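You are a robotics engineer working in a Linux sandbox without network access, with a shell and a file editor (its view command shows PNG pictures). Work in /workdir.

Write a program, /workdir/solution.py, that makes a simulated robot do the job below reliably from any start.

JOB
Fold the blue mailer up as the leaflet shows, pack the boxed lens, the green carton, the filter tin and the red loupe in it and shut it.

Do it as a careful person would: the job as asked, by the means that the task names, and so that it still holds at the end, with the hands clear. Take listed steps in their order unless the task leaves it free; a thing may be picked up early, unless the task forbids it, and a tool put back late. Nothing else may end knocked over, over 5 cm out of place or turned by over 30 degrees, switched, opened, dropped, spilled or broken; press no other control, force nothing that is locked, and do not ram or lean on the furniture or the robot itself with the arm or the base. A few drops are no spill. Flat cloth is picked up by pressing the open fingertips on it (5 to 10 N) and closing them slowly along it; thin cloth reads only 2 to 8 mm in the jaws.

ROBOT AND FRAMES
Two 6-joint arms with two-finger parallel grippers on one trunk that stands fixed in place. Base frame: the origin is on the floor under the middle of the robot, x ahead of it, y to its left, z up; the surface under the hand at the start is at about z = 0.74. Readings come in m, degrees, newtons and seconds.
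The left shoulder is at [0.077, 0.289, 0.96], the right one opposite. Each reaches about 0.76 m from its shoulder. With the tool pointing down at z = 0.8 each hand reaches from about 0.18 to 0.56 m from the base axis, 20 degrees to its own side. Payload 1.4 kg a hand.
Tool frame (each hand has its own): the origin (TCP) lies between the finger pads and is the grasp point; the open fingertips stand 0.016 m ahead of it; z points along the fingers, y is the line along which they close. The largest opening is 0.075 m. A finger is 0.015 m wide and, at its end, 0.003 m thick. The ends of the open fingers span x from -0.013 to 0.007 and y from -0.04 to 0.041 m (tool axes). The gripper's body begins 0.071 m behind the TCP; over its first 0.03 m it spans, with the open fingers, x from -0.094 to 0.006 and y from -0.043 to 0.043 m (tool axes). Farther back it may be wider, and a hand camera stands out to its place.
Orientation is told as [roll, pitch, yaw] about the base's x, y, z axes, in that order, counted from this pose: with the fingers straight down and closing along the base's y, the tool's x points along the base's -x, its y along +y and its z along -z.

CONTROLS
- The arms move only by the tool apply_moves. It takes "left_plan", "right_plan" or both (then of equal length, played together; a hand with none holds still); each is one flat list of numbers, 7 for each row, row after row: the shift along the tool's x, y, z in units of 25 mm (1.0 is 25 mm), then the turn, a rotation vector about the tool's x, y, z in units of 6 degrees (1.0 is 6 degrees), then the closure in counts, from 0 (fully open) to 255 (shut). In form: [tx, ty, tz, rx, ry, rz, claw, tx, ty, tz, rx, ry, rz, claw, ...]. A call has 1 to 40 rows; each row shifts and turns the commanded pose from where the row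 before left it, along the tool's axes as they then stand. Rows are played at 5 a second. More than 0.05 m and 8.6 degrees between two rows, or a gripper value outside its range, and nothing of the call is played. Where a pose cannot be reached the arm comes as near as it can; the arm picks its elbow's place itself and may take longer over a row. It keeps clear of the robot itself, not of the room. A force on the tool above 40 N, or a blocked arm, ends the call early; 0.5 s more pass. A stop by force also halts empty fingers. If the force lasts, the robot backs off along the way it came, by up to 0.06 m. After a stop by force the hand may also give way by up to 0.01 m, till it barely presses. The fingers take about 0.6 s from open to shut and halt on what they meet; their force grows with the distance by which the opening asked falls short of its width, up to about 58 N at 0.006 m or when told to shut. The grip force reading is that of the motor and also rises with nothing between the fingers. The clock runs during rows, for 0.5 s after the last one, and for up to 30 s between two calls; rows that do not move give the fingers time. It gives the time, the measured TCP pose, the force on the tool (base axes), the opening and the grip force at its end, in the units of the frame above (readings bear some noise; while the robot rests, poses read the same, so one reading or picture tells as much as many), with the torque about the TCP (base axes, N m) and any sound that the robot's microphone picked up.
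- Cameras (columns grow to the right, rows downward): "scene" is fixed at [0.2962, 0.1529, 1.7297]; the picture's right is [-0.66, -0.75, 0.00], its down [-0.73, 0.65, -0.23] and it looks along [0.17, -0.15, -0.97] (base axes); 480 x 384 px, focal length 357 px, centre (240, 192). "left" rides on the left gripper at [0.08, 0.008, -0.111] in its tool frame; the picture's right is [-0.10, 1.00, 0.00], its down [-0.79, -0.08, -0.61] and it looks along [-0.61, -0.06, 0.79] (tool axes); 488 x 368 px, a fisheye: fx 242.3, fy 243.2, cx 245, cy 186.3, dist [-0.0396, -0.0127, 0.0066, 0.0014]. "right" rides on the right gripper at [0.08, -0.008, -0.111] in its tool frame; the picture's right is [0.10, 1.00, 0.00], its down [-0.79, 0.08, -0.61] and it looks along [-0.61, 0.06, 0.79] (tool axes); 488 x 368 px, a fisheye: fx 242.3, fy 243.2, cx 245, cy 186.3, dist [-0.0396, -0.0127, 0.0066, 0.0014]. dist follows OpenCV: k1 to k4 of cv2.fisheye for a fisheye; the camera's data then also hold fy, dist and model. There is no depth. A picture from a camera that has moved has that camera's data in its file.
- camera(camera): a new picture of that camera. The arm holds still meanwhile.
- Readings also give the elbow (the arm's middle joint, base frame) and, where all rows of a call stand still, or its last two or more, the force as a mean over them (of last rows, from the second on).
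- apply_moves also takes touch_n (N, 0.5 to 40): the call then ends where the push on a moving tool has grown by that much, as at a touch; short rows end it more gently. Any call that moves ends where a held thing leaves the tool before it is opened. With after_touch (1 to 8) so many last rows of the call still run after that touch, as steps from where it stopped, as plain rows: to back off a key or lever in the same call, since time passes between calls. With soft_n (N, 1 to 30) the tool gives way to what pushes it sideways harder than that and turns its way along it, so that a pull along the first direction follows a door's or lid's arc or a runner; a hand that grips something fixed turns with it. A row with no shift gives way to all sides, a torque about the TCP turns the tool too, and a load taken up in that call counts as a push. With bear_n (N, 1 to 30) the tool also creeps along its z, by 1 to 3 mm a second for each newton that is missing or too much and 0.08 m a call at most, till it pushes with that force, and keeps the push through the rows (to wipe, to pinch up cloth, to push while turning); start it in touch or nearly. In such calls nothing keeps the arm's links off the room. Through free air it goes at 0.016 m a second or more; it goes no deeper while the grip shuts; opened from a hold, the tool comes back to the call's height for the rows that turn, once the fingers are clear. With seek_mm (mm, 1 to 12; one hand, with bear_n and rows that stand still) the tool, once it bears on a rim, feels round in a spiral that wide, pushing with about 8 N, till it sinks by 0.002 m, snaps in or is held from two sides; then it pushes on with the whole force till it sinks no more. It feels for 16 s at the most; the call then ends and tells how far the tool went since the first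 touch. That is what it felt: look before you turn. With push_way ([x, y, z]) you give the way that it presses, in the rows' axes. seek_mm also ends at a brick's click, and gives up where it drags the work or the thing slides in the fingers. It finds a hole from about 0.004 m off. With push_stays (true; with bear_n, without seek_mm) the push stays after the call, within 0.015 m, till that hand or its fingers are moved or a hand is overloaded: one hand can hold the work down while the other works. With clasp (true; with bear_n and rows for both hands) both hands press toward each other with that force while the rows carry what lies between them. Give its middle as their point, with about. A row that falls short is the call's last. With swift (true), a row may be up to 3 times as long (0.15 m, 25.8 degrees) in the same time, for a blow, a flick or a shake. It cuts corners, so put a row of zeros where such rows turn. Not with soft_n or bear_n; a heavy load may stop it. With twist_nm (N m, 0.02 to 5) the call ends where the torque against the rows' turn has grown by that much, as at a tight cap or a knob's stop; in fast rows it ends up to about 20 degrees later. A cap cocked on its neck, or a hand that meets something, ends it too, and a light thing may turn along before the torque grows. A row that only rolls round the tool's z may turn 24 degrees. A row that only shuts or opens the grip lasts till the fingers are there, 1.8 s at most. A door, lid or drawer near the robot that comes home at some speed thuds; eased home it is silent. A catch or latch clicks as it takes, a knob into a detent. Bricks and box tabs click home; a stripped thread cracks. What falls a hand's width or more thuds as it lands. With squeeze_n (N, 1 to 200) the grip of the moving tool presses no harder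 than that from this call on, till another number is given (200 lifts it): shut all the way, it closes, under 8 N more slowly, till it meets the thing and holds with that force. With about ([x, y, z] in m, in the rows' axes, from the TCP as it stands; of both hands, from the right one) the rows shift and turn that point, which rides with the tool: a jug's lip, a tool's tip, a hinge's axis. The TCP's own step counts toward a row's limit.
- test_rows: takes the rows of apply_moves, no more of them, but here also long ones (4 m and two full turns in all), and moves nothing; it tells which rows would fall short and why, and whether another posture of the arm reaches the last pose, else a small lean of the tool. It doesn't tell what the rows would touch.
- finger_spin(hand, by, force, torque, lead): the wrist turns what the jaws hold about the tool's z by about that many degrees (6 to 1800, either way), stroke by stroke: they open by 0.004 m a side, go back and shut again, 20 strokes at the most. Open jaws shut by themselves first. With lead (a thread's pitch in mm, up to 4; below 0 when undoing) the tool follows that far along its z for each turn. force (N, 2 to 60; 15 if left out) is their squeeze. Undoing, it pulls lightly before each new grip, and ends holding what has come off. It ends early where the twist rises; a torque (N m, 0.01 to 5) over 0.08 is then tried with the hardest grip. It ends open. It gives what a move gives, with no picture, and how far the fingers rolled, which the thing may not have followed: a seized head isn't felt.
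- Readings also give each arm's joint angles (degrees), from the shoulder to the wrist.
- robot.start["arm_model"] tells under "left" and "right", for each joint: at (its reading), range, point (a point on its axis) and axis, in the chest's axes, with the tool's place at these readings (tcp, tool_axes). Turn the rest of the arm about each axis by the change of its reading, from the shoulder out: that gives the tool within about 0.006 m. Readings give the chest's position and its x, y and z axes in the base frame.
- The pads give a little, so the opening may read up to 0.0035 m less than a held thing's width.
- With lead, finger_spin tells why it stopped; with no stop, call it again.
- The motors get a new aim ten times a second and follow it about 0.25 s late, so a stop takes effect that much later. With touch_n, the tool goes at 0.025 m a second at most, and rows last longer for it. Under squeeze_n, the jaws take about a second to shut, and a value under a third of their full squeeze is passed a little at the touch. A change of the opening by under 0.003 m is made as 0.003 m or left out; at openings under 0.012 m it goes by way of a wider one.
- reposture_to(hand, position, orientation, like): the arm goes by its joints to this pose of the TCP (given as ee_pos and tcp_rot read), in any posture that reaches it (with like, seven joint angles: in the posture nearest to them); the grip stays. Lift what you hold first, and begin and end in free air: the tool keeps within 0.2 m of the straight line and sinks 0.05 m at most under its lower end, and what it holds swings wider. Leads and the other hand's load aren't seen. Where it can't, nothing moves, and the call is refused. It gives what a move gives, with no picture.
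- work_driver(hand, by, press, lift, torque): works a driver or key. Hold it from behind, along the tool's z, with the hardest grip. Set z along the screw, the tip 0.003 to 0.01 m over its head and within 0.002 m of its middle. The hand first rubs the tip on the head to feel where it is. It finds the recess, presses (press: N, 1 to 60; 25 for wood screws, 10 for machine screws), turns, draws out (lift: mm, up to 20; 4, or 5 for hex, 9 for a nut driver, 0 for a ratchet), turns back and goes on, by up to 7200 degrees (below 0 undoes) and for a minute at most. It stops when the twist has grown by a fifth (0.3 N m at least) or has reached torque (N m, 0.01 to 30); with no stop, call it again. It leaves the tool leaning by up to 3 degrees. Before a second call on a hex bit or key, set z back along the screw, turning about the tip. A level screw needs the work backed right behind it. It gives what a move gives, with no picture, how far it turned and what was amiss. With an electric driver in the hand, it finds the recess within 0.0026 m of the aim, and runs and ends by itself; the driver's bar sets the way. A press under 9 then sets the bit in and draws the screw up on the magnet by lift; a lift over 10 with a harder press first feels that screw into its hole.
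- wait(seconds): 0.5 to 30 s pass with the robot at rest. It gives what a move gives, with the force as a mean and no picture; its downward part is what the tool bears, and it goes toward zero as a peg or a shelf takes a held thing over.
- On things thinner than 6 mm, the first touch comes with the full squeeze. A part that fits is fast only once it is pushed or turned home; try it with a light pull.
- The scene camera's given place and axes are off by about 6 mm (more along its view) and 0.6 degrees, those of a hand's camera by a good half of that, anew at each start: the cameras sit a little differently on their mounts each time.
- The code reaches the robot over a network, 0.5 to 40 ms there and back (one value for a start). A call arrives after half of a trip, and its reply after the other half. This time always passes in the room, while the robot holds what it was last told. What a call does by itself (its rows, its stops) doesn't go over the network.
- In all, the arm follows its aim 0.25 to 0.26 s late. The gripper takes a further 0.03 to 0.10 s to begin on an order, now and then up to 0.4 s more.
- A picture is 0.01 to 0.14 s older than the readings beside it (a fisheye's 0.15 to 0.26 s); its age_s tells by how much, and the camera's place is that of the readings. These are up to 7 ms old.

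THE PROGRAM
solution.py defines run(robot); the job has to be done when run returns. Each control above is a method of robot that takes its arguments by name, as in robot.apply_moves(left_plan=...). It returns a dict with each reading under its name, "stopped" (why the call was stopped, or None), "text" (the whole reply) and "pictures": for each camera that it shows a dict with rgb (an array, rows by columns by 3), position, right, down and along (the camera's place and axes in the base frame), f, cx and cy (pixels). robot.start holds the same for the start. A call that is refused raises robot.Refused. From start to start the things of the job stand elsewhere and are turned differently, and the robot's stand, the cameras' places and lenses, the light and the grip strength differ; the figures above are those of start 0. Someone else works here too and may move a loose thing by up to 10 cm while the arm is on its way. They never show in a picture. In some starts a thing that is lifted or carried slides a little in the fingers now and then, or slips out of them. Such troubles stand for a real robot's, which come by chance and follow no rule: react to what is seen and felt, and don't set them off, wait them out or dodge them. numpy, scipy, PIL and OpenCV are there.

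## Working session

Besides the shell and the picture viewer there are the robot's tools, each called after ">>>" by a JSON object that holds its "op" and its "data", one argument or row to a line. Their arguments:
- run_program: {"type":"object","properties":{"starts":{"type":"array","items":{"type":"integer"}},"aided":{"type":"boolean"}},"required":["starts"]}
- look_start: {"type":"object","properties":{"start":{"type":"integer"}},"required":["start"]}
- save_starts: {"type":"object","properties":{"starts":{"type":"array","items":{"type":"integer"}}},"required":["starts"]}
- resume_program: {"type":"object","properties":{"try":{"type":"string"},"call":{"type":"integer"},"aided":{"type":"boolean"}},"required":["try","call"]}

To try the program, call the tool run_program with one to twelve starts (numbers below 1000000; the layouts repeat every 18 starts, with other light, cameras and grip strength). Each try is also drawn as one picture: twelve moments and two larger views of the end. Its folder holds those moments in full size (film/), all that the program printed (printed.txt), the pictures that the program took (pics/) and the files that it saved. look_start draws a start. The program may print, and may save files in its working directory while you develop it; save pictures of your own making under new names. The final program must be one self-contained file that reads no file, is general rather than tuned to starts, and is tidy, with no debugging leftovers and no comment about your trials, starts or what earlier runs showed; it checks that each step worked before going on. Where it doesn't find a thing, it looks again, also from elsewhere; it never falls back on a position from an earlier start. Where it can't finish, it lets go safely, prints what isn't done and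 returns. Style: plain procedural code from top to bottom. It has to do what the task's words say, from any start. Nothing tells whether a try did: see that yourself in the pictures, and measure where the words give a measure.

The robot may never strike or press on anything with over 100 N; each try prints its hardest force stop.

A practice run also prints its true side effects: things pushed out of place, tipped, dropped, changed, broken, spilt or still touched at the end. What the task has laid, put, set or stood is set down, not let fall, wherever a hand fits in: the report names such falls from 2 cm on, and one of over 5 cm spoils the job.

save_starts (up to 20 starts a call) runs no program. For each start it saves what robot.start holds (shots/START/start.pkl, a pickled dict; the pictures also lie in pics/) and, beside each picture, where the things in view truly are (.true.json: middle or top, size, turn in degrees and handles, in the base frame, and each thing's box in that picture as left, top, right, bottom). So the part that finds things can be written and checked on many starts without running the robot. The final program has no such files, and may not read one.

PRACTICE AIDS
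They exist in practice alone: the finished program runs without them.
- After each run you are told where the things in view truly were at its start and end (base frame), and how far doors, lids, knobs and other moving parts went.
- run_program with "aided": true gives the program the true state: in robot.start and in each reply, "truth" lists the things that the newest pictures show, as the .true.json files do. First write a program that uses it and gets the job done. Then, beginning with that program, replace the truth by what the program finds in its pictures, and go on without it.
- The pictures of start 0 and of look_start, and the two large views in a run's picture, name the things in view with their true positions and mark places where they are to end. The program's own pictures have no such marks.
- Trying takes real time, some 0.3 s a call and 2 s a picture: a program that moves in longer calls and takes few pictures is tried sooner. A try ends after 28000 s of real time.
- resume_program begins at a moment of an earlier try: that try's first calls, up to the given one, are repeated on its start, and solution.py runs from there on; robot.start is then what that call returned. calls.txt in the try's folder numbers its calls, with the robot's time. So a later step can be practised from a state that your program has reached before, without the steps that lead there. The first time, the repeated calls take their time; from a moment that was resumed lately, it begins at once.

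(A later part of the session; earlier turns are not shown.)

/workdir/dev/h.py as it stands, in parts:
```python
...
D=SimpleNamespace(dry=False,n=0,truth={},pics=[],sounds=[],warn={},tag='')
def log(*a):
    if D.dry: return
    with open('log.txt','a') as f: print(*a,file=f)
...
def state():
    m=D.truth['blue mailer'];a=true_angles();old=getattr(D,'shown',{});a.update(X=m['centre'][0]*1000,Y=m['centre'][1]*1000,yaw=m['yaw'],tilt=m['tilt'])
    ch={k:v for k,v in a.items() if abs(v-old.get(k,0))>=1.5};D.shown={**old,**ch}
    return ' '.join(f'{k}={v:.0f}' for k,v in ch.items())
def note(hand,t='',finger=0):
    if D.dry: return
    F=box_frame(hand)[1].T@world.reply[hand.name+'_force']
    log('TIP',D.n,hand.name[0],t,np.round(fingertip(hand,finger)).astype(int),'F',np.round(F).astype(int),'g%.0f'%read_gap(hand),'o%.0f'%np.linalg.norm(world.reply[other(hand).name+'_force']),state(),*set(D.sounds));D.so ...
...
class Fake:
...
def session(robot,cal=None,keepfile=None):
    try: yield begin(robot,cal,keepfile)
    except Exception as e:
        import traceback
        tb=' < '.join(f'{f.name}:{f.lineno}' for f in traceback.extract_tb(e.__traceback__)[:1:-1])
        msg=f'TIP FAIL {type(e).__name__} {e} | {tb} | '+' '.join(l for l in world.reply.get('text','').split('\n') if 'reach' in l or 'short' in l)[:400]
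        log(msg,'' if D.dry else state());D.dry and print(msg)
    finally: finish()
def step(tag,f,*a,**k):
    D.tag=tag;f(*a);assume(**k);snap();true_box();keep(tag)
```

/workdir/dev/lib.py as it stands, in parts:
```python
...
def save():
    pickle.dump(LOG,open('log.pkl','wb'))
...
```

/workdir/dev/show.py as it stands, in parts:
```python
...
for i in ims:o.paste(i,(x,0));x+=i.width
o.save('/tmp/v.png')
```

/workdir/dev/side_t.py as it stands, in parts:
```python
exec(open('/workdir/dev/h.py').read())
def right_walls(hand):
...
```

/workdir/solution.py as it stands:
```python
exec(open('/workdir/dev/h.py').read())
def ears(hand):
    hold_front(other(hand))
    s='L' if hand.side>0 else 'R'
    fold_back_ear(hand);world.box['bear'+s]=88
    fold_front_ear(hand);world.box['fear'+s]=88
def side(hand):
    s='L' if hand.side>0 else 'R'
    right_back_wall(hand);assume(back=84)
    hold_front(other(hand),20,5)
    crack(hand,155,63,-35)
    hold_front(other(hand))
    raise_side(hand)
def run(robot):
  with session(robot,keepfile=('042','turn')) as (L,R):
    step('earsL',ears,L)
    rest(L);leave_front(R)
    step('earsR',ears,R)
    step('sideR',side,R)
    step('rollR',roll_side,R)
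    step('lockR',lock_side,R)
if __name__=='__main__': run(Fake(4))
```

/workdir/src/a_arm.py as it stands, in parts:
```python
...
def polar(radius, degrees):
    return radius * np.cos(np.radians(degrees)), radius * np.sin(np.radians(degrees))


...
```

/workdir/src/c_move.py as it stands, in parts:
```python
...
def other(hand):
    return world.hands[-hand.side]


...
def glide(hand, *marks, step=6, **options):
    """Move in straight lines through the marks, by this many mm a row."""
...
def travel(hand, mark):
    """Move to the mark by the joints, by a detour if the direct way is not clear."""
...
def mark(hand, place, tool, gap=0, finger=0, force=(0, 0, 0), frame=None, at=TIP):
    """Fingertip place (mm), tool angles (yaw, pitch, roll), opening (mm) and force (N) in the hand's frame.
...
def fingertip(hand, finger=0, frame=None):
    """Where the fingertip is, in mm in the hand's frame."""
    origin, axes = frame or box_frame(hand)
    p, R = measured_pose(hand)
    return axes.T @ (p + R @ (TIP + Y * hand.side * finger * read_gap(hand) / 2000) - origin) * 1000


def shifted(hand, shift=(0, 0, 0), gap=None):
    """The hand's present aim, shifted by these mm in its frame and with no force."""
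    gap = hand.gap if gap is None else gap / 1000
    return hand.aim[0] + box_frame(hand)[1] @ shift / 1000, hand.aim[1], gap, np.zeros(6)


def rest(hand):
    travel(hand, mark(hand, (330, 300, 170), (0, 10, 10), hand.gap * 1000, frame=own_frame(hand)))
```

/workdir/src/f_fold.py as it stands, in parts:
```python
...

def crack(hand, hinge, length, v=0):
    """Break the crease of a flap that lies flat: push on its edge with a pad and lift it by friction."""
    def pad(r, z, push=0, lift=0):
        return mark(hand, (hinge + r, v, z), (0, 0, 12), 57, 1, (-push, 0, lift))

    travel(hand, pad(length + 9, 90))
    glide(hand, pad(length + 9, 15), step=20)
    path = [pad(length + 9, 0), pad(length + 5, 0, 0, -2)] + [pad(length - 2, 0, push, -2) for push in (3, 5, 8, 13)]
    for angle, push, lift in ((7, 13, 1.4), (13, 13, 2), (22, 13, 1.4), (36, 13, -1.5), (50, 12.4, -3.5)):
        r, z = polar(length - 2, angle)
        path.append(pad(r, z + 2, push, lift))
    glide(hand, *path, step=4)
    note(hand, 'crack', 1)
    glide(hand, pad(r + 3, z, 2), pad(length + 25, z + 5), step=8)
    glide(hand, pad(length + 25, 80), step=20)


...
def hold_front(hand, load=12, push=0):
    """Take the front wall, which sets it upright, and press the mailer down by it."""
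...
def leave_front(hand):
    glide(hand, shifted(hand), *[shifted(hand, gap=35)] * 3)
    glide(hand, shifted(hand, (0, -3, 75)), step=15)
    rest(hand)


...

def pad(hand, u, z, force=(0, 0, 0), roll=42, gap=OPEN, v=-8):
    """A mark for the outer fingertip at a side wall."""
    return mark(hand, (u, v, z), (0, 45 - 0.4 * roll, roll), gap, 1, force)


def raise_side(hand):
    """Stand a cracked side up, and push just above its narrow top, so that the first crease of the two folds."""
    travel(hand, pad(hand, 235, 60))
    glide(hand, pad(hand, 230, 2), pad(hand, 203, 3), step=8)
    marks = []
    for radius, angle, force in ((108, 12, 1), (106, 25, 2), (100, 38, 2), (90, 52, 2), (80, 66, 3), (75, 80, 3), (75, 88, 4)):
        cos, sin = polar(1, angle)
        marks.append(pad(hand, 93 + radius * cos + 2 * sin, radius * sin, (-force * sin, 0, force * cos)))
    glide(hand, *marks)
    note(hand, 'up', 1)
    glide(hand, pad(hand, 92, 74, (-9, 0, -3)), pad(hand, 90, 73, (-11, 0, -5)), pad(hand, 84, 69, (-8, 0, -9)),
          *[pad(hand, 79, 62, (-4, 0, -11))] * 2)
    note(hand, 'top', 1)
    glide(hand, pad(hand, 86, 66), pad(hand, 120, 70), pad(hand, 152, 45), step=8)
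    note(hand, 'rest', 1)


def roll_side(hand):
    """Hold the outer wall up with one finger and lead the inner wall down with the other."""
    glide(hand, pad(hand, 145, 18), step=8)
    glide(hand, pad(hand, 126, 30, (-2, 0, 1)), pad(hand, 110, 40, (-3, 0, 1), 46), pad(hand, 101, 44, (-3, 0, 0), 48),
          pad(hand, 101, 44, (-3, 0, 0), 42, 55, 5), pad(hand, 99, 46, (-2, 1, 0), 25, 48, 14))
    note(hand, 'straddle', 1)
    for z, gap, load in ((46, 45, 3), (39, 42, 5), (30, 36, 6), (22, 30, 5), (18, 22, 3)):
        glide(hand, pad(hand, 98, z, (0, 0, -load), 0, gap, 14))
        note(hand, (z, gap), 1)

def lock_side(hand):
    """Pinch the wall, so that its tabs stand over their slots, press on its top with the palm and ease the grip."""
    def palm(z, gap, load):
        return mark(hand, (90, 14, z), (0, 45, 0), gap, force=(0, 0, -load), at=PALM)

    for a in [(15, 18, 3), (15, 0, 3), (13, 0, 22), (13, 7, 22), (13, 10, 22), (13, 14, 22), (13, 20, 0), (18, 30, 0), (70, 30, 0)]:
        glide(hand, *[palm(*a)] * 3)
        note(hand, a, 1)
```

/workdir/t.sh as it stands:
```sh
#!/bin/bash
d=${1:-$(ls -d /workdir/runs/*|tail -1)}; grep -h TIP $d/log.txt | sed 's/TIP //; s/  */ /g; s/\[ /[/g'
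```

>>> {"op": "resume_program", "data": {
  "try": "042_start4",
  "call": 75,
  "aided": true
}}

```text
start 4: the program ran to its end; ended at 380 s after 57 calls; force stops 1, the hardest at 41 N; side effects: mailer front is still touched; mailer right roll is still touched; mailer right inner is still touched; picture: runs/068_start4/film.png
truly, at the start (base frame, m): blue mailer middle [0.368, 0.029, 0.741], turned -2.0 degrees; boxed lens middle [0.557, 0.261, 0.753], turned -4.0 degrees; blue mailer inside top [0.368, 0.033, 0.743], turned -2.0 degrees; green carton middle [0.381, 0.359, 0.751], turned -169.0 degrees; filter tin middle [0.271, -0.317, 0.75], turned -48.0 degrees; red loupe middle [0.526, -0.381, 0.754], turned -46.0 degrees; blue mailer lid middle [0.374, 0.204, 0.741], turned to -0.0 degrees (shut 90.0, open 0.0); blue mailer back wall middle [0.371, 0.117, 0.741], turned to -0.0 degrees (shut 90.0, open 0.0); blue mailer left lid wing middle [0.271, 0.209, 0.741], turned to 0.0 degrees (shut 90.0, open 0.0); blue mailer front wall middle [0.364, -0.058, 0.741], turned to 0.0 degrees (shut 90.0, open 0.0); blue mailer left back ear middle [0.255, 0.12, 0.741], turned to 0.0 degrees (shut 90.0, open 0.0); blue mailer tuck flap middle [0.377, 0.286, 0.741], turned to -0.0 degrees (shut 90.0, open 0.0); blue mailer right lid wing middle [0.478, 0.201, 0.741], turned to 0.0 degrees (shut 90.0, open 0.0); blue mailer right back ear middle [0.487, 0.111, 0.741], turned to 0.0 degrees (shut 90.0, open 0.0); blue mailer right front ear middle [0.48, -0.062, 0.741], turned to -0.0 degrees (shut 90.0, open 0.0); blue mailer left front ear middle [0.248, -0.053, 0.741], turned to -0.0 degrees (shut 90.0, open 0.0)
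truly, at the end (base frame, m): blue mailer middle [0.39, 0.001, 0.741], turned -92.0 degrees; boxed lens middle [0.557, 0.261, 0.753], turned -4.0 degrees; blue mailer inside top [0.394, 0.001, 0.743], turned -92.0 degrees; green carton middle [0.381, 0.36, 0.751], turned -169.0 degrees; filter tin middle [0.271, -0.317, 0.75], turned -48.0 degrees; red loupe middle [0.526, -0.381, 0.754], turned -46.0 degrees; blue mailer right inner wall middle [0.388, -0.068, 0.795], turned to 124.7 degrees (shut 90.0, open 0.0); blue mailer right wall top middle [0.387, -0.094, 0.803], turned to -11.0 degrees (shut 90.0, open 0.0); blue mailer right outer wall middle [0.387, -0.093, 0.771], turned to 89.4 degrees (shut 90.0, open 0.0); blue mailer right front ear middle [0.354, -0.088, 0.769], turned to 89.5 degrees (shut 90.0, open 0.0); blue mailer front wall middle [0.331, 0.003, 0.77], turned to 89.4 degrees (shut 90.0, open 0.0); blue mailer left front ear middle [0.359, 0.092, 0.769], turned to 89.9 degrees (shut 90.0, open 0.0); blue mailer right back ear middle [0.424, -0.076, 0.769], turned to 123.9 degrees (shut 90.0, open 0.0); blue mailer right lid wing middle [0.444, -0.104, 0.858], turned to -2.3 degrees (shut 90.0, open 0.0); blue mailer back wall middle [0.448, -0.001, 0.771], turned to 91.7 degrees (shut 90.0, open 0.0); blue mailer left outer wall middle [0.393, 0.123, 0.742], turned to 0.4 degrees (shut 90.0, open 0.0)
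truly, parts that move: blue mailer lid turns from 90 (shut) to 0 (open) degrees: -0 at the start, -1.1 to 12.4 on the way, 0.2 at the end; blue mailer back wall turns from 90 (shut) to 0 (open) degrees: -0 at the start, -0.1 to 145.7 on the way, 91.7 at the end; blue mailer left lid wing turns from 90 (shut) to 0 (open) degrees: 0 at the start, -0.4 to 0.1 on the way, -0.4 at the end; blue mailer front wall turns from 90 (shut) to 0 (open) degrees: 0 at the start, 0 to 149.9 on the way, 89.4 at the end; blue mailer left back ear turns from 90 (shut) to 0 (open) degrees: 0 at the start, -16.9 to 156.1 on the way, 78.6 at the end; blue mailer tuck flap turns from 90 (shut) to 0 (open) degrees: -0 at the start, -0 to 172 on the way, 85.3 at the end; blue mailer right lid wing turns from 90 (shut) to 0 (open) degrees: 0 at the start, -2.3 to 1 on the way, -2.3 at the end; blue mailer right back ear turns from 90 (shut) to 0 (open) degrees: 0 at the start, -16.9 to 171.9 on the way, 123.9 at the end
```

```bash
cd /workdir; ./t.sh
```

```text
80 r front [39 -61 17] F [-1 0 12] g2 o1 front=90 back=79 tuck=85 fearR=-22 bearR=-8 fearL=-22 bearL=-8 X=387 Y=2 yaw=-90
83 l ear [58 49 11] F [1 -2 1] g0 o15 back=71 bearL=156 X=392 Y=-4 yaw=-93
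84 l left [152 -11 89] F [0 0 -1] g0 o15 bearL=79
87 l ear [58 -36 20] F [1 3 0] g0 o16 fearL=169
88 l left [150 -10 91] F [0 1 0] g0 o14 fearL=90 X=390
== keep earsL call 89 
97 l front [42 -62 19] F [2 -1 14] g2 o1 X=387 Y=-2
100 r ear [55 48 12] F [1 -3 1] g0 o14 back=70 bearR=172
101 r left [149 -14 89] F [-1 0 -1] g0 o15 bearR=88
104 r ear [56 -43 16] F [1 2 0] g0 o15 fearR=171
105 r left [150 -11 89] F [0 0 -1] g0 o14 fearR=88
== keep earsR call 106 
109 l front [39 -60 19] F [2 -1 21] g2 o1 back=84
112 r crack [159 -34 50] F [5 0 1] g57 o18 outerR=19 topR=25 innerR=29
115 l front [40 -59 19] F [1 0 12] g2 o1 outerR=5 topR=9 innerR=12
118 r up [85 -4 84] F [2 -1 2] g75 o9 outerR=60 topR=59 innerR=26
119 r top [63 -13 63] F [-2 0 9] g74 o9 bearR=101 outerR=70 topR=78 innerR=32
120 r rest [151 -12 41] F [-1 0 0] g75 o10 bearR=85 outerR=30 topR=42 innerR=15
== keep sideR call 121 
123 r straddle [107 -4 39] F [5 -7 6] g54 o8 bearR=88 outerR=67 topR=-8 innerR=116 X=389 Y=1
124 r (46, 45) [96 2 42] F [1 -2 6] g53 o11 back=90 bearR=124 outerR=87 topR=-4 innerR=118
125 r (39, 42) [95 2 40] F [0 -7 13] g53 o10 
126 r (30, 36) [94 3 39] F [1 -14 25] g53 o8 topR=-7 innerR=120
127 r (22, 30) [95 3 36] F [1 -19 28] g53 o10 topR=-9 innerR=122
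128 r (18, 22) [95 3 36] F [1 -22 28] g53 o10 outerR=89 topR=-11 innerR=124
== keep rollR call 129 
130 r (15, 18, 3) [98 2 35] F [1 -23 30] g53 o7 back=92 topR=-12 innerR=126 wingR=-2
131 r (15, 0, 3) [98 2 35] F [1 -23 29] g53 o9 
FAIL Trouble the right arm was stopped: stopped in row 3 (right hand): the force on the tool passed its limit at 41 N (the readings are from after the stop); the commanded pose is now the measured one | send:91 < send:82 < glide:107 < lock_side:236 < step:129 | topR=-11
```

```bash
cd /workdir; python3 - <<'E'
s=open('src/f_fold.py').read()
s=s[:s.index('def pad(hand, u, z, force')]+'''def raise_side(hand):
    """Stand a cracked side up with the inner fingertip, and open the hand meanwhile."""
    def tip(radius, angle, force, roll=42, gap=0):
        cos, sin = polar(1, angle)
        place = (93 + radius * cos + 2 * sin, -8, radius * sin + 2)
        return mark(hand, place, (0, 45 - 0.4 * roll, roll), gap, -1, (-force * sin, 0, force * cos))

    travel(hand, tip(150, 20, 0))
    glide(hand, tip(138, 0, 0), tip(110, 0, 0), step=8)
    for a in [(106, 12, 1), (96, 22, 2), (82, 34, 2), (73, 48, 3, 42, 10), (71, 66, 3, 36, 35), (71, 80, 3, 30, 55), (71, 88, 3, 26, 55)]:
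        glide(hand, tip(*a)); note(hand, a[:2], -1)


def roll_side(hand):
    """Fold the narrow top of a side, then lead its inner wall down while the outer finger backs the outer wall."""
    for u, v, z, roll, gap, force in (
            (92, -6, 73, 26, 55, (-8, 0, -3)), (89, -4, 73, 26, 55, (-9, 0, -5)), (83, 0, 69, 26, 52, (-6, 0, -8)),
            (78, 4, 61, 26, 45, (-3, 0, -9)), (75, 8, 65, 26, 42, (-1, 0, -2)), (60, 12, 63, 25, 45, (-2, 0, -2)),
            (56, 14, 48, 10, 44, (-1, 0, -4)), (58, 14, 38, 0, 40, (0, 0, -5)), (63, 14, 29, 0, 35, (0, 0, -6)),
            (69, 14, 22, 0, 29, (0, 0, -5)), (76, 14, 18, 0, 22, (0, 0, -3))):
        glide(hand, mark(hand, (u, v, z), (0, 45 - 0.4 * roll, roll), gap, -1, force))
        note(hand, (u, z), -1)


'''+s[s.index('def lock_side'):]
open('src/f_fold.py','w').write(s)
s=open('solution.py').read()
s=s.replace("('042','turn')","('068','earsR')").replace("    step('earsL',ears,L)\n    rest(L);leave_front(R)\n    step('earsR',ears,R)\n","")
open('solution.py','w').write(s)
E
cd /tmp && python3 /workdir/solution.py
```

```text
  near ('sideR', 'r', 'wingR') (-6, array([116, 102, 120]))
  near ('sideR', 'l', 'front') (-4, array([ 39, -57,  20]))
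  near ('rollR', 'r', 'tuck') (-3, array([78, 14, 44]))
  near ('rollR', 'r', 'bearR') (3, array([87, 14, 18]))
  near ('lockR', 'r', 'bearR') (-3, array([90, 14, 13]))
  near ('lockR', 'r', 'fearR') (-3, array([90, 14, 13]))
  near ('lockR', 'r', 'tuck') (2, array([90, 14, 58]))
```

>>> {"op": "resume_program", "data": {
  "try": "068_start4",
  "call": 106,
  "aided": true
}}

```text
start 4: the program ran to its end; ended at 355 s after 12 calls; force stops 1, the hardest at 40 N; side effects: mailer front is still touched; picture: runs/069_start4/film.png
truly, at the start (base frame, m): blue mailer middle [0.368, 0.029, 0.741], turned -2.0 degrees; boxed lens middle [0.557, 0.261, 0.753], turned -4.0 degrees; blue mailer inside top [0.368, 0.033, 0.743], turned -2.0 degrees; green carton middle [0.381, 0.359, 0.751], turned -169.0 degrees; filter tin middle [0.271, -0.317, 0.75], turned -48.0 degrees; red loupe middle [0.526, -0.381, 0.754], turned -46.0 degrees; blue mailer lid middle [0.374, 0.204, 0.741], turned to -0.0 degrees (shut 90.0, open 0.0); blue mailer back wall middle [0.371, 0.117, 0.741], turned to -0.0 degrees (shut 90.0, open 0.0); blue mailer left lid wing middle [0.271, 0.209, 0.741], turned to 0.0 degrees (shut 90.0, open 0.0); blue mailer front wall middle [0.364, -0.058, 0.741], turned to 0.0 degrees (shut 90.0, open 0.0); blue mailer left back ear middle [0.255, 0.12, 0.741], turned to 0.0 degrees (shut 90.0, open 0.0); blue mailer tuck flap middle [0.377, 0.286, 0.741], turned to -0.0 degrees (shut 90.0, open 0.0); blue mailer right lid wing middle [0.478, 0.201, 0.741], turned to 0.0 degrees (shut 90.0, open 0.0); blue mailer right back ear middle [0.487, 0.111, 0.741], turned to 0.0 degrees (shut 90.0, open 0.0); blue mailer right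 front ear middle [0.48, -0.062, 0.741], turned to -0.0 degrees (shut 90.0, open 0.0); blue mailer left front ear middle [0.248, -0.053, 0.741], turned to -0.0 degrees (shut 90.0, open 0.0)
truly, at the end (base frame, m): blue mailer middle [0.388, -0.003, 0.742], turned -92.0 degrees; boxed lens middle [0.557, 0.261, 0.753], turned -4.0 degrees; blue mailer inside top [0.392, -0.003, 0.743], turned -92.0 degrees; green carton middle [0.381, 0.36, 0.751], turned -169.0 degrees; filter tin middle [0.271, -0.317, 0.75], turned -48.0 degrees; red loupe middle [0.526, -0.381, 0.754], turned -46.0 degrees; blue mailer front wall middle [0.329, -0.001, 0.771], turned to 89.3 degrees (shut 90.0, open 0.0); blue mailer left front ear middle [0.359, 0.088, 0.77], turned to 89.9 degrees (shut 90.0, open 0.0); blue mailer right inner wall middle [0.381, -0.186, 0.764], turned to 10.2 degrees (shut 90.0, open 0.0); blue mailer right wall top middle [0.382, -0.157, 0.751], turned to 7.7 degrees (shut 90.0, open 0.0); blue mailer left outer wall middle [0.393, 0.119, 0.742], turned to 0.5 degrees (shut 90.0, open 0.0); blue mailer left back ear middle [0.429, 0.091, 0.772], turned to 78.6 degrees (shut 90.0, open 0.0); blue mailer right outer wall middle [0.383, -0.125, 0.746], turned to 7.5 degrees (shut 90.0, open 0.0); blue mailer left wall top middle [0.395, 0.152, 0.742], turned to -0.2 degrees (shut 90.0, open 0.0); blue mailer back wall middle [0.451, -0.005, 0.771], turned to 83.4 degrees (shut 90.0, open 0.0); blue mailer right front ear middle [0.352, -0.092, 0.77], turned to 88.5 degrees (shut 90.0, open 0.0)
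truly, parts that move: blue mailer lid turns from 90 (shut) to 0 (open) degrees: -0 at the start, -0.1 to 0.3 on the way, 0.2 at the end; blue mailer back wall turns from 90 (shut) to 0 (open) degrees: -0 at the start, -0 to 83.7 on the way, 83.4 at the end; blue mailer left lid wing turns from 90 (shut) to 0 (open) degrees: 0 at the start, -0.4 to 0.1 on the way, -0.4 at the end; blue mailer front wall turns from 90 (shut) to 0 (open) degrees: 0 at the start, 0 to 91 on the way, 89.3 at the end; blue mailer left back ear turns from 90 (shut) to 0 (open) degrees: 0 at the start, -8.1 to 156.1 on the way, 78.6 at the end; blue mailer tuck flap turns from 90 (shut) to 0 (open) degrees: -0 at the start, -0 to 85.3 on the way, 85.3 at the end; blue mailer right lid wing turns from 90 (shut) to 0 (open) degrees: 0 at the start, 0 to 1.1 on the way, 1.1 at the end; blue mailer right back ear turns from 90 (shut) to 0 (open) degrees: 0 at the start, -8.1 to 171.9 on the way, 88.4 at the end
```

```bash
cd /workdir; ./t.sh
```

```text
110 l front [39 -61 19] F [1 -1 18] g2 o2 front=90 back=84 tuck=85 fearR=88 bearR=88 fearL=90 bearL=79 X=388 Y=-2 yaw=-92
113 r crack [157 -33 50] F [3 0 1] g57 o18 outerR=23 topR=22 innerR=25
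116 l front [41 -58 19] F [-1 1 9] g2 o0 outerR=8 topR=8 innerR=10
FAIL Trouble the right arm was stopped: stopped in row 11 (right hand): the force on the tool passed its limit at 40 N (the readings are from after the stop); the commanded pose is now the measured one | send:91 < send:82 < glide:107 < raise_side:205 < side:13 < step:129 | 
```

```bash
cd /workdir; sed -n 205p src/f_fold.py; python3 - <<'E'
s=open('dev/h.py').read()
s=s.replace("        log(msg,'' if D.dry else state())","        msg+=' '.join(f\" {h.name[0]}:{np.round(fingertip(h))} F{world.reply[h.name+'_force']} q{np.round(h.q)}\" for h in world.hands.values()) if world.box else ''\n        log(msg,'' if D.dry else state())")
open('dev/h.py','w').write(s)
from PIL import Image
import glob
f=sorted(glob.glob('/workdir/runs/069_start4/film/*.png'))[-1];im=Image.open(f);im.crop((160,100,520,400)).resize((1080,900),Image.LANCZOS).save('/tmp/v.png')
E
```

```text
    glide(hand, tip(138, 0, 0), tip(110, 0, 0), step=8)
```

View /tmp/v.png

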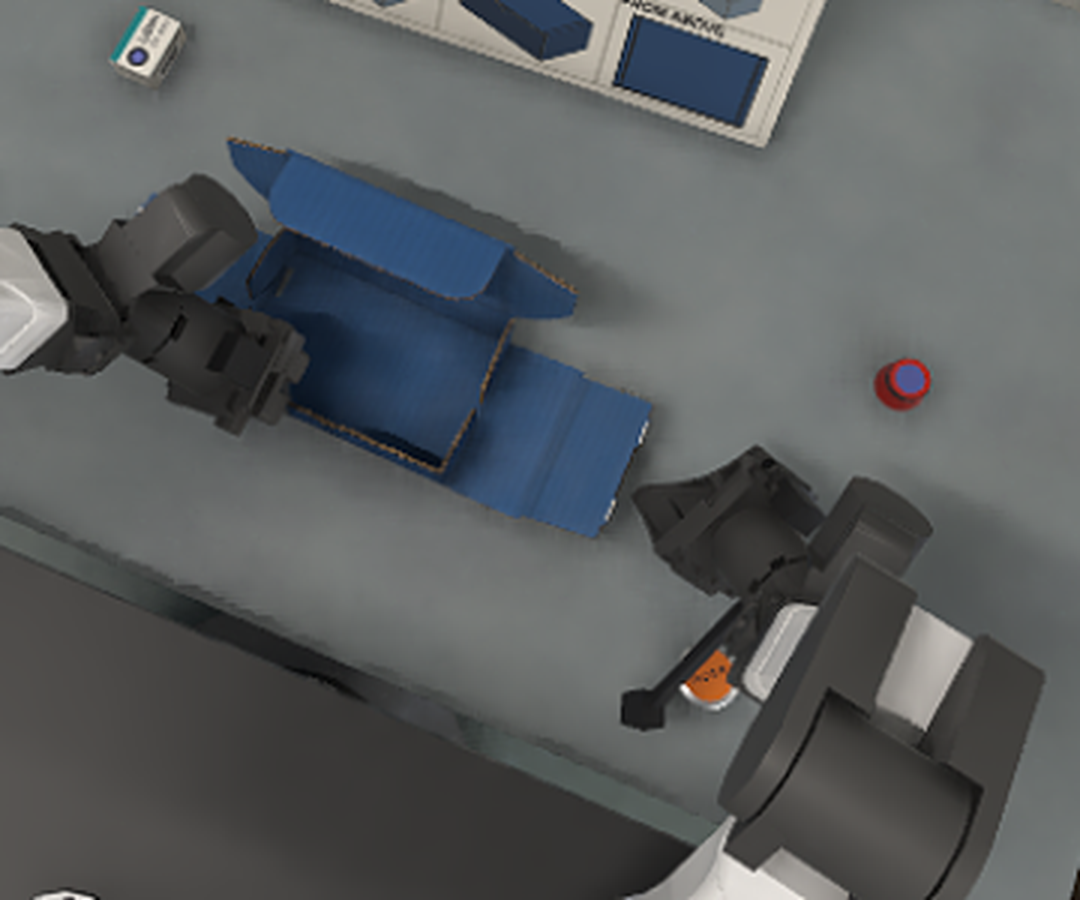

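```bash
cd /workdir; sed -i 's/glide(hand, tip(138, 0, 0), tip(110, 0, 0), step=8)/glide(hand, tip(138, 1.5, 0), step=8); note(hand, "low", -1)\n    glide(hand, tip(110, 2, 0), step=8); note(hand, "under", -1)/' src/f_fold.py
```

```text
(no output)
```

>>> {"op": "resume_program", "data": {
  "try": "068_start4",
  "call": 106,
  "aided": true
}}

```text
start 4: the program ran to its end; ended at 395 s after 45 calls; force stops 0; side effects: mailer front is still touched; mailer flap is still touched; picture: runs/070_start4/film.png
truly, at the start (base frame, m): blue mailer middle [0.368, 0.029, 0.741], turned -2.0 degrees; boxed lens middle [0.557, 0.261, 0.753], turned -4.0 degrees; blue mailer inside top [0.368, 0.033, 0.743], turned -2.0 degrees; green carton middle [0.381, 0.359, 0.751], turned -169.0 degrees; filter tin middle [0.271, -0.317, 0.75], turned -48.0 degrees; red loupe middle [0.526, -0.381, 0.754], turned -46.0 degrees; blue mailer lid middle [0.374, 0.204, 0.741], turned to -0.0 degrees (shut 90.0, open 0.0); blue mailer back wall middle [0.371, 0.117, 0.741], turned to -0.0 degrees (shut 90.0, open 0.0); blue mailer left lid wing middle [0.271, 0.209, 0.741], turned to 0.0 degrees (shut 90.0, open 0.0); blue mailer front wall middle [0.364, -0.058, 0.741], turned to 0.0 degrees (shut 90.0, open 0.0); blue mailer left back ear middle [0.255, 0.12, 0.741], turned to 0.0 degrees (shut 90.0, open 0.0); blue mailer tuck flap middle [0.377, 0.286, 0.741], turned to -0.0 degrees (shut 90.0, open 0.0); blue mailer right lid wing middle [0.478, 0.201, 0.741], turned to 0.0 degrees (shut 90.0, open 0.0); blue mailer right back ear middle [0.487, 0.111, 0.741], turned to 0.0 degrees (shut 90.0, open 0.0); blue mailer right front ear middle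 [0.48, -0.062, 0.741], turned to -0.0 degrees (shut 90.0, open 0.0); blue mailer left front ear middle [0.248, -0.053, 0.741], turned to -0.0 degrees (shut 90.0, open 0.0)
truly, at the end (base frame, m): blue mailer middle [0.389, -0.002, 0.742], turned -92.0 degrees; boxed lens middle [0.557, 0.261, 0.753], turned -4.0 degrees; green carton middle [0.381, 0.36, 0.751], turned -169.0 degrees; filter tin middle [0.271, -0.317, 0.75], turned -48.0 degrees; red loupe middle [0.526, -0.381, 0.754], turned -46.0 degrees; blue mailer right wall top middle [0.386, -0.093, 0.799], turned to 91.4 degrees (shut 90.0, open 0.0); blue mailer front wall middle [0.33, 0.0, 0.77], turned to 89.6 degrees (shut 90.0, open 0.0); blue mailer right outer wall middle [0.386, -0.096, 0.771], turned to 89.5 degrees (shut 90.0, open 0.0); blue mailer left front ear middle [0.359, 0.089, 0.769], turned to 89.9 degrees (shut 90.0, open 0.0); blue mailer right back ear middle [0.42, -0.094, 0.77], turned to 89.5 degrees (shut 90.0, open 0.0); blue mailer right front ear middle [0.353, -0.091, 0.769], turned to 89.5 degrees (shut 90.0, open 0.0); blue mailer right lid wing middle [0.449, -0.108, 0.858], turned to 1.0 degrees (shut 90.0, open 0.0); blue mailer left outer wall middle [0.394, 0.12, 0.742], turned to 0.5 degrees (shut 90.0, open 0.0); blue mailer left back ear middle [0.427, 0.091, 0.77], turned to 78.6 degrees (shut 90.0, open 0.0); blue mailer lid middle [0.453, -0.005, 0.857], turned to -0.6 degrees (shut 90.0, open 0.0); blue mailer back wall middle [0.449, -0.004, 0.771], turned to 88.0 degrees (shut 90.0, open 0.0)
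truly, parts that move: blue mailer lid turns from 90 (shut) to 0 (open) degrees: -0 at the start, -0.6 to -0 on the way, -0.6 at the end; blue mailer back wall turns from 90 (shut) to 0 (open) degrees: -0 at the start, -0 to 88 on the way, 88 at the end; blue mailer left lid wing turns from 90 (shut) to 0 (open) degrees: 0 at the start, 0 to 0 on the way, 0 at the end; blue mailer front wall turns from 90 (shut) to 0 (open) degrees: 0 at the start, 0 to 90.7 on the way, 89.6 at the end; blue mailer left back ear turns from 90 (shut) to 0 (open) degrees: 0 at the start, 0 to 78.6 on the way, 78.6 at the end; blue mailer tuck flap turns from 90 (shut) to 0 (open) degrees: -0 at the start, -0 to -0 on the way, -0 at the end; blue mailer right lid wing turns from 90 (shut) to 0 (open) degrees: 0 at the start, 0 to 1 on the way, 1 at the end; blue mailer right back ear turns from 90 (shut) to 0 (open) degrees: 0 at the start, 0 to 90.7 on the way, 89.5 at the end
```

```bash
cd /workdir; ./t.sh
```

```text
110 l front [39 -61 19] F [1 -2 18] g2 o1 front=90 back=84 tuck=85 fearR=88 bearR=88 fearL=90 bearL=79 X=388 Y=-2 yaw=-92
113 r crack [158 -34 50] F [4 -1 0] g57 o18 outerR=23 topR=22 innerR=26
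116 l front [40 -58 19] F [-2 1 11] g2 o1 outerR=7 topR=8 innerR=11
118 r low [228 -13 3] F [-1 -1 0] g0 o11 
119 r under [203 -11 3] F [1 1 0] g0 o9 
120 r (106, 12) [197 -8 25] F [1 1 0] g0 o10 outerR=11
121 r (96, 22) [182 -7 42] F [2 1 -1] g0 o10 outerR=16 topR=14 innerR=18
122 r (82, 34) [163 -4 50] F [2 1 -1] g0 o11 outerR=25 topR=17 innerR=21
123 r (73, 48) [140 -3 66] F [3 -1 0] g10 o9 outerR=48 innerR=19
124 r (71, 66) [115 -4 79] F [1 1 0] g36 o10 outerR=69 topR=13 innerR=16
125 r (71, 80) [97 -6 82] F [2 0 0] g55 o10 outerR=83
126 r (71, 88) [87 -7 82] F [1 -1 -1] g55 o9 outerR=90
== keep sideR call 127 
128 r (92, 73) [78 -7 79] F [5 1 1] g55 o11 fearR=90 bearR=91 topR=23 innerR=23
129 r (89, 73) [74 -9 76] F [5 -1 2] g55 o8 topR=32
130 r (83, 69) [69 -8 69] F [1 1 4] g52 o10 topR=54 innerR=25
131 r (78, 61) [71 -8 55] F [1 0 5] g45 o10 bearR=89 outerR=88 topR=87
132 r (75, 65) [71 -2 59] F [0 0 1] g42 o11 outerR=83 innerR=20
133 r (60, 63) [55 3 59] F [1 -1 0] g45 o10 outerR=89 topR=79
134 r (56, 48) [51 7 44] F [-1 -1 2] g46 o9 topR=89 innerR=29
135 r (58, 38) [57 6 30] F [-1 1 2] g40 o9 topR=93 innerR=46
136 r (63, 29) [64 3 19] F [-2 1 2] g37 o11 back=86 topR=97 innerR=56
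137 r (69, 22) [69 1 12] F [-1 0 2] g29 o10 innerR=63
138 r (76, 18) [72 2 12] F [0 -5 10] g24 o10 topR=87 innerR=76
== keep rollR call 139 
142 r (15, 18, 3) [103 6 9] F [0 0 1] g18 o12 back=88 topR=80 innerR=99 click, click heard: click, click
143 r (15, 0, 3) [95 7 9] F [-1 1 1] g9 o12 
144 r (13, 0, 22) [94 6 5] F [-2 -6 22] g8 o12 
145 r (13, 7, 22) [94 6 4] F [-1 -6 21] g9 o14 
146 r (13, 10, 22) [95 7 4] F [-2 -2 22] g10 o15 topR=92 innerR=89
147 r (13, 14, 22) [96 7 3] F [-2 -2 20] g14 o14 
148 r (13, 20, 0) [102 12 7] F [0 0 0] g19 o14 
149 r (18, 30, 0) [105 15 20] F [0 0 -1] g30 o14 
150 r (70, 30, 0) [110 11 67] F [0 0 -1] g30 o14 
== keep lockR call 151 
```

```bash
cd /workdir
cat > solution.py <<'E'
exec(open('/workdir/dev/h.py').read())
def side(hand):
    hold_front(other(hand),20,5)
    crack(hand,155,63,-35)
    hold_front(other(hand))
    raise_side(hand)
def run(robot):
  with session(robot,keepfile=('070','lockR')) as (L,R):
    glide(R,shifted(R,(20,-30,40)));rest(R);leave_front(L)
    step('sideL',side,L)
    step('rollL',roll_side,L)
    step('lockL',lock_side,L)
    glide(L,shifted(L,(20,-30,40)));rest(L)
    step('sides',leave_front,R)
if __name__=='__main__': run(Fake(4))
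E
cd /tmp && python3 /workdir/solution.py
```

```text
  near ('', 'r', 'tuck') (-8, array([92, 10, 74]))
  near ('', 'l', 'front') (-4, array([ 40, -60,  20]))
  near ('sideL', 'r', 'front') (-5, array([ 40, -59,  20]))
  near ('rollL', 'l', 'tuck') (-11, array([78, 14, 44]))
  near ('rollL', 'l', 'bearL') (-3, array([87, 14, 18]))
  near ('lockL', 'l', 'bearL') (-5, array([90, 14, 13]))
  near ('lockL', 'l', 'tuck') (-10, array([90, 14, 53]))
  near ('sides', 'r', 'front') (-4, array([ 40, -59,  20]))
```

>>> {"op": "resume_program", "data": {
  "try": "070_start4",
  "call": 151,
  "aided": true
}}

```text
start 4: the program ran to its end; ended at 496 s after 55 calls; force stops 0; side effects: none; picture: runs/071_start4/film.png
truly, at the start (base frame, m): blue mailer middle [0.368, 0.029, 0.741], turned -2.0 degrees; boxed lens middle [0.557, 0.261, 0.753], turned -4.0 degrees; blue mailer inside top [0.368, 0.033, 0.743], turned -2.0 degrees; green carton middle [0.381, 0.359, 0.751], turned -169.0 degrees; filter tin middle [0.271, -0.317, 0.75], turned -48.0 degrees; red loupe middle [0.526, -0.381, 0.754], turned -46.0 degrees; blue mailer lid middle [0.374, 0.204, 0.741], turned to -0.0 degrees (shut 90.0, open 0.0); blue mailer back wall middle [0.371, 0.117, 0.741], turned to -0.0 degrees (shut 90.0, open 0.0); blue mailer left lid wing middle [0.271, 0.209, 0.741], turned to 0.0 degrees (shut 90.0, open 0.0); blue mailer front wall middle [0.364, -0.058, 0.741], turned to 0.0 degrees (shut 90.0, open 0.0); blue mailer left back ear middle [0.255, 0.12, 0.741], turned to 0.0 degrees (shut 90.0, open 0.0); blue mailer tuck flap middle [0.377, 0.286, 0.741], turned to -0.0 degrees (shut 90.0, open 0.0); blue mailer right lid wing middle [0.478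, 0.201, 0.741], turned to 0.0 degrees (shut 90.0, open 0.0); blue mailer right back ear middle [0.487, 0.111, 0.741], turned to 0.0 degrees (shut 90.0, open 0.0); blue mailer right front ear middle [0.48, -0.062, 0.741], turned to -0.0 degrees (shut 90.0, open 0.0); blue mailer left front ear middle [0.248, -0.053, 0.741], turned to -0.0 degrees (shut 90.0, open 0.0)
truly, at the end (base frame, m): blue mailer middle [0.387, -0.003, 0.741], turned -92.0 degrees; boxed lens middle [0.557, 0.261, 0.753], turned -4.0 degrees; blue mailer inside top [0.391, -0.003, 0.743], turned -92.0 degrees; green carton middle [0.381, 0.36, 0.751], turned -169.0 degrees; filter tin middle [0.271, -0.317, 0.75], turned -48.0 degrees; red loupe middle [0.526, -0.381, 0.754], turned -46.0 degrees; blue mailer left inner wall middle [0.394, 0.161, 0.77], turned to 78.2 degrees (shut 90.0, open 0.0); blue mailer left wall top middle [0.393, 0.152, 0.742], turned to 0.4 degrees (shut 90.0, open 0.0); blue mailer right lid wing middle [0.446, -0.108, 0.858], turned to 1.0 degrees (shut 90.0, open 0.0); blue mailer right wall top middle [0.384, -0.093, 0.799], turned to 91.4 degrees (shut 90.0, open 0.0); blue mailer left lid wing middle [0.455, 0.098, 0.858], turned to -0.5 degrees (shut 90.0, open 0.0); blue mailer right outer wall middle [0.384, -0.096, 0.771], turned to 89.5 degrees (shut 90.0, open 0.0); blue mailer left front ear middle [0.358, 0.089, 0.769], turned to 87.9 degrees (shut 90.0, open 0.0); blue mailer left outer wall middle [0.392, 0.12, 0.741], turned to -0.0 degrees (shut 90.0, open 0.0); blue mailer right back ear middle [0.417, -0.094, 0.77], turned to 89.5 degrees (shut 90.0, open 0.0); blue mailer left back ear middle [0.425, 0.091, 0.77], turned to 78.7 degrees (shut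 90.0, open 0.0)
truly, parts that move: blue mailer lid turns from 90 (shut) to 0 (open) degrees: -0 at the start, -1.4 to -0 on the way, -1.4 at the end; blue mailer back wall turns from 90 (shut) to 0 (open) degrees: -0 at the start, -0 to 88.6 on the way, 88.6 at the end; blue mailer left lid wing turns from 90 (shut) to 0 (open) degrees: 0 at the start, -0.5 to 0 on the way, -0.5 at the end; blue mailer front wall turns from 90 (shut) to 0 (open) degrees: 0 at the start, 0 to 90.9 on the way, 90.6 at the end; blue mailer left back ear turns from 90 (shut) to 0 (open) degrees: 0 at the start, 0 to 88.3 on the way, 78.7 at the end; blue mailer tuck flap turns from 90 (shut) to 0 (open) degrees: -0 at the start, -0 to 74.5 on the way, 74.5 at the end; blue mailer right lid wing turns from 90 (shut) to 0 (open) degrees: 0 at the start, 0 to 1 on the way, 1 at the end; blue mailer right back ear turns from 90 (shut) to 0 (open) degrees: 0 at the start, 0 to 90.7 on the way, 89.5 at the end
```

```bash
cd /workdir; ./t.sh
```

```text
161 r front [40 -63 16] F [4 -1 21] g2 o0 front=90 back=88 tuck=74 fearR=90 bearR=90 outerR=90 topR=91 innerR=88 fearL=90 bearL=79 X=387 Y=-3 yaw=-92
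164 l crack [153 -37 62] F [1 -2 1] g57 o22 topL=10 innerL=83
167 r front [42 -62 16] F [1 0 10] g2 o0 topL=1 innerL=41
169 l low [235 -12 4] F [0 0 1] g0 o11 
170 l under [207 -10 6] F [1 1 -1] g0 o11 
171 l (106, 12) [198 -10 26] F [0 1 -1] g0 o11 
172 l (96, 22) [182 -10 43] F [0 0 -1] g0 o11 outerL=4 topL=3 innerL=53
173 l (82, 34) [162 -8 53] F [2 0 0] g0 o11 outerL=8 topL=7 innerL=72
174 l (73, 48) [139 -8 63] F [2 0 0] g10 o12 topL=11 innerL=92
175 l (71, 66) [120 -5 75] F [3 0 0] g36 o12 topL=9 innerL=87
176 l (71, 80) [103 -6 79] F [2 1 1] g55 o12 outerL=6
177 l (71, 88) [93 -7 77] F [2 -1 -2] g55 o12 outerL=10 innerL=93
== keep sideL call 178 
179 l (92, 73) [74 -13 78] F [1 0 1] g55 o12 topL=11 innerL=115
180 l (89, 73) [70 -18 72] F [2 0 1] g55 o12 outerL=5 innerL=124
181 l (83, 69) [73 -20 56] F [1 -2 2] g52 o12 outerL=-0 topL=9 innerL=135
182 l (78, 61) [83 -20 38] F [-1 0 2] g45 o11 innerL=149
183 l (75, 65) [79 -7 48] F [1 -2 1] g42 o13 fearL=86 topL=6 innerL=141
184 l (60, 63) [64 -1 51] F [1 -1 0] g45 o11 topL=0 innerL=101
185 l (56, 48) [63 -3 31] F [1 0 1] g45 o11 innerL=78
186 l (58, 38) [74 -8 14] F [1 0 1] g39 o12 
187 l (63, 29) [78 -5 5] F [0 0 1] g35 o12 
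188 l (69, 22) [81 -5 4] F [1 -4 7] g29 o12 
189 l (76, 18) [86 0 4] F [0 -1 3] g22 o11 
== keep rollL call 190 
191 l (15, 18, 3) [105 3 5] F [-1 -1 2] g18 o13 
192 l (15, 0, 3) [96 3 4] F [-1 -3 4] g2 o11 fearL=88 bearL=88
193 l (13, 0, 22) [98 5 5] F [0 -5 24] g2 o10 
194 l (13, 7, 22) [103 4 3] F [0 -6 22] g7 o12 bearL=84
195 l (13, 10, 22) [107 4 3] F [1 -8 23] g10 o11 bearL=82
196 l (13, 14, 22) [110 10 4] F [1 -1 16] g14 o15 bearL=79
197 l (13, 20, 0) [110 13 5] F [0 0 0] g20 o13 
198 l (18, 30, 0) [116 10 11] F [1 0 -1] g30 o11 
199 l (70, 30, 0) [112 11 65] F [1 0 -2] g30 o12 
== keep lockL call 200 
== keep sides call 206 
```

```bash
cd /workdir; cat > solution.py <<'E'
exec(open('/workdir/dev/h.py').read())
def crack_side(hand):
    def pad(r, angle, push=0, lift=0, roll=12, z=0):
        cos,sin=polar(1,angle)
        return mark(hand, (93 + r*cos, -35, r*sin+z), (0, 0, roll), 57, 1, (-push*cos-lift*sin, 0, lift*cos-push*sin))
    travel(hand, pad(134, 0, z=90))
    glide(hand, pad(134, 0, z=15), step=20)
    glide(hand, pad(134,0), pad(130,0,0,-2),*[pad(123,0,p,-2) for p in (3,5,8,10)],step=4);note(hand,'pushed',1)
    for a in [(123,2,10,2,12),(123,5,9,3,14),(123,9,7,3,20),(122,14,5,3,28),(121,22,4,3,35),(119,32,3,2,40),(116,45,2,2,42),(118,30,2,0,42),(135,20,0,0,42)]:
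        glide(hand,pad(*a),step=4);note(hand,a,1)
def side(hand):
    hold_front(other(hand),20,5)
    crack_side(hand)
def run(robot):
  with session(robot,keepfile=('070','lockR')) as (L,R):
    glide(R,shifted(R,(20,-30,40)));rest(R);leave_front(L)
    step('hold',hold_front,R,20,5)
    step('crack',crack_side,L)
if __name__=='__main__': run(Fake(4))
E
cd /tmp && python3 /workdir/solution.py
```

```text
  near ('', 'r', 'tuck') (-8, array([92, 10, 74]))
  near ('', 'l', 'front') (-4, array([ 40, -60,  20]))
  near ('hold', 'r', 'front') (-5, array([ 40, -59,  20]))
```

>>> {"op": "resume_program", "data": {
  "try": "070_start4",
  "call": 151,
  "aided": true
}}

```text
start 4: the program ran to its end; ended at 441 s after 24 calls; force stops 0; side effects: mailer front is still touched; picture: runs/072_start4/film.png
truly, at the start (base frame, m): blue mailer middle [0.368, 0.029, 0.741], turned -2.0 degrees; boxed lens middle [0.557, 0.261, 0.753], turned -4.0 degrees; blue mailer inside top [0.368, 0.033, 0.743], turned -2.0 degrees; green carton middle [0.381, 0.359, 0.751], turned -169.0 degrees; filter tin middle [0.271, -0.317, 0.75], turned -48.0 degrees; red loupe middle [0.526, -0.381, 0.754], turned -46.0 degrees; blue mailer lid middle [0.374, 0.204, 0.741], turned to -0.0 degrees (shut 90.0, open 0.0); blue mailer back wall middle [0.371, 0.117, 0.741], turned to -0.0 degrees (shut 90.0, open 0.0); blue mailer left lid wing middle [0.271, 0.209, 0.741], turned to 0.0 degrees (shut 90.0, open 0.0); blue mailer front wall middle [0.364, -0.058, 0.741], turned to 0.0 degrees (shut 90.0, open 0.0); blue mailer left back ear middle [0.255, 0.12, 0.741], turned to 0.0 degrees (shut 90.0, open 0.0); blue mailer tuck flap middle [0.377, 0.286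, 0.741], turned to -0.0 degrees (shut 90.0, open 0.0); blue mailer right lid wing middle [0.478, 0.201, 0.741], turned to 0.0 degrees (shut 90.0, open 0.0); blue mailer right back ear middle [0.487, 0.111, 0.741], turned to 0.0 degrees (shut 90.0, open 0.0); blue mailer right front ear middle [0.48, -0.062, 0.741], turned to -0.0 degrees (shut 90.0, open 0.0); blue mailer left front ear middle [0.248, -0.053, 0.741], turned to -0.0 degrees (shut 90.0, open 0.0)
truly, at the end (base frame, m): blue mailer middle [0.386, -0.003, 0.742], turned -92.0 degrees; boxed lens middle [0.557, 0.261, 0.753], turned -4.0 degrees; blue mailer inside top [0.39, -0.003, 0.743], turned -92.0 degrees; green carton middle [0.381, 0.36, 0.751], turned -169.0 degrees; filter tin middle [0.271, -0.317, 0.75], turned -48.0 degrees; red loupe middle [0.526, -0.381, 0.754], turned -46.0 degrees; blue mailer front wall middle [0.327, -0.001, 0.77], turned to 90.2 degrees (shut 90.0, open 0.0); blue mailer right inner wall middle [0.383, -0.089, 0.771], turned to 87.9 degrees (shut 90.0, open 0.0); blue mailer right outer wall middle [0.383, -0.096, 0.771], turned to 89.5 degrees (shut 90.0, open 0.0); blue mailer right wall top middle [0.383, -0.093, 0.799], turned to 91.4 degrees (shut 90.0, open 0.0); blue mailer left inner wall middle [0.393, 0.184, 0.744], turned to 0.2 degrees (shut 90.0, open 0.0); blue mailer left wall top middle [0.392, 0.152, 0.743], turned to 0.0 degrees (shut 90.0, open 0.0); blue mailer right back ear middle [0.417, -0.094, 0.77], turned to 89.5 degrees (shut 90.0, open 0.0); blue mailer left outer wall middle [0.391, 0.119, 0.742], turned to 1.1 degrees (shut 90.0, open 0.0); blue mailer back wall middle [0.446, -0.005, 0.771], turned to 88.2 degrees (shut 90.0,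 open 0.0); blue mailer left front ear middle [0.357, 0.088, 0.769], turned to 89.9 degrees (shut 90.0, open 0.0)
truly, parts that move: blue mailer lid turns from 90 (shut) to 0 (open) degrees: -0 at the start, -1.4 to -0 on the way, -1 at the end; blue mailer back wall turns from 90 (shut) to 0 (open) degrees: -0 at the start, -0 to 88.2 on the way, 88.2 at the end; blue mailer left lid wing turns from 90 (shut) to 0 (open) degrees: 0 at the start, -0.4 to 0 on the way, -0.4 at the end; blue mailer front wall turns from 90 (shut) to 0 (open) degrees: 0 at the start, 0 to 90.2 on the way, 90.2 at the end; blue mailer left back ear turns from 90 (shut) to 0 (open) degrees: 0 at the start, 0 to 78.6 on the way, 78.5 at the end; blue mailer tuck flap turns from 90 (shut) to 0 (open) degrees: -0 at the start, -0 to 74.5 on the way, 74.5 at the end; blue mailer right lid wing turns from 90 (shut) to 0 (open) degrees: 0 at the start, 0 to 1 on the way, 1 at the end; blue mailer right back ear turns from 90 (shut) to 0 (open) degrees: 0 at the start, 0 to 89.5 on the way, 89.5 at the end
```

```bash
cd /workdir; ./t.sh
```

```text
161 r front [40 -64 16] F [2 -1 20] g2 o1 front=90 back=88 tuck=74 fearR=90 bearR=90 outerR=90 topR=91 innerR=88 fearL=90 bearL=78 X=386 Y=-3 yaw=-92
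== keep hold call 162 
165 l pushed [216 -37 1] F [9 -1 1] g58 o21 
166 l (123, 2, 10, 2, 12) [215 -36 8] F [8 0 0] g58 o21 outerL=2
167 l (123, 5, 9, 3, 14) [214 -35 17] F [8 1 0] g58 o20 topL=5 innerL=5
168 l (123, 9, 7, 3, 20) [212 -36 26] F [6 0 1] g58 o21 topL=8 innerL=8
169 l (122, 14, 5, 3, 28) [209 -36 35] F [4 1 0] g58 o21 outerL=7
170 l (121, 22, 4, 3, 35) [202 -36 51] F [3 0 0] g57 o20 outerL=12 topL=12 innerL=12
171 l (119, 32, 3, 2, 40) [187 -35 69] F [0 1 -1] g57 o19 outerL=1 topL=0 innerL=0
172 l (116, 45, 2, 2, 42) [167 -37 87] F [0 0 0] g57 o20 
173 l (118, 30, 2, 0, 42) [191 -37 59] F [-1 0 0] g57 o20 
174 l (135, 20, 0, 0, 42) [222 -36 47] F [0 -1 1] g57 o20 
== keep crack call 175 
```

```bash
cd /workdir; python3 - <<'E'
s=open('src/f_fold.py').read()
s=s.replace('def crack(hand, hinge, length, v=0):','def crack(hand, hinge, length, v=0, end=((36, 13, -1.5), (50, 12.4, -3.5))):')
s=s.replace('(22, 13, 1.4), (36, 13, -1.5), (50, 12.4, -3.5)):','(22, 13, 1.4), *end):')
open('src/f_fold.py','w').write(s)
E
cat > solution.py <<'E'
exec(open('/workdir/dev/h.py').read())
def side(hand):
    crack(hand,155,63,-35,((32,11,-1),(40,8,-2)))
    hold_front(other(hand))
    raise_side(hand)
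def run(robot):
  with session(robot,keepfile=('072','hold')) as (L,R):
    step('sideL',side,L)
    step('rollL',roll_side,L)
    step('lockL',lock_side,L)
    glide(L,shifted(L,(20,-30,40)));rest(L)
    step('sides',leave_front,R)
if __name__=='__main__': run(Fake(4))
E
cd /tmp && python3 /workdir/solution.py
```

```text
  near ('sideL', 'r', 'front') (-7, array([ 39, -56,  20]))
  near ('rollL', 'l', 'tuck') (-3, array([78, 14, 46]))
  near ('rollL', 'l', 'bearL') (-3, array([87, 14, 18]))
  near ('lockL', 'l', 'bearL') (-5, array([90, 14, 13]))
  near ('lockL', 'l', 'tuck') (-6, array([90, 14, 64]))
  near ('sides', 'r', 'front') (-4, array([ 40, -59,  20]))
```

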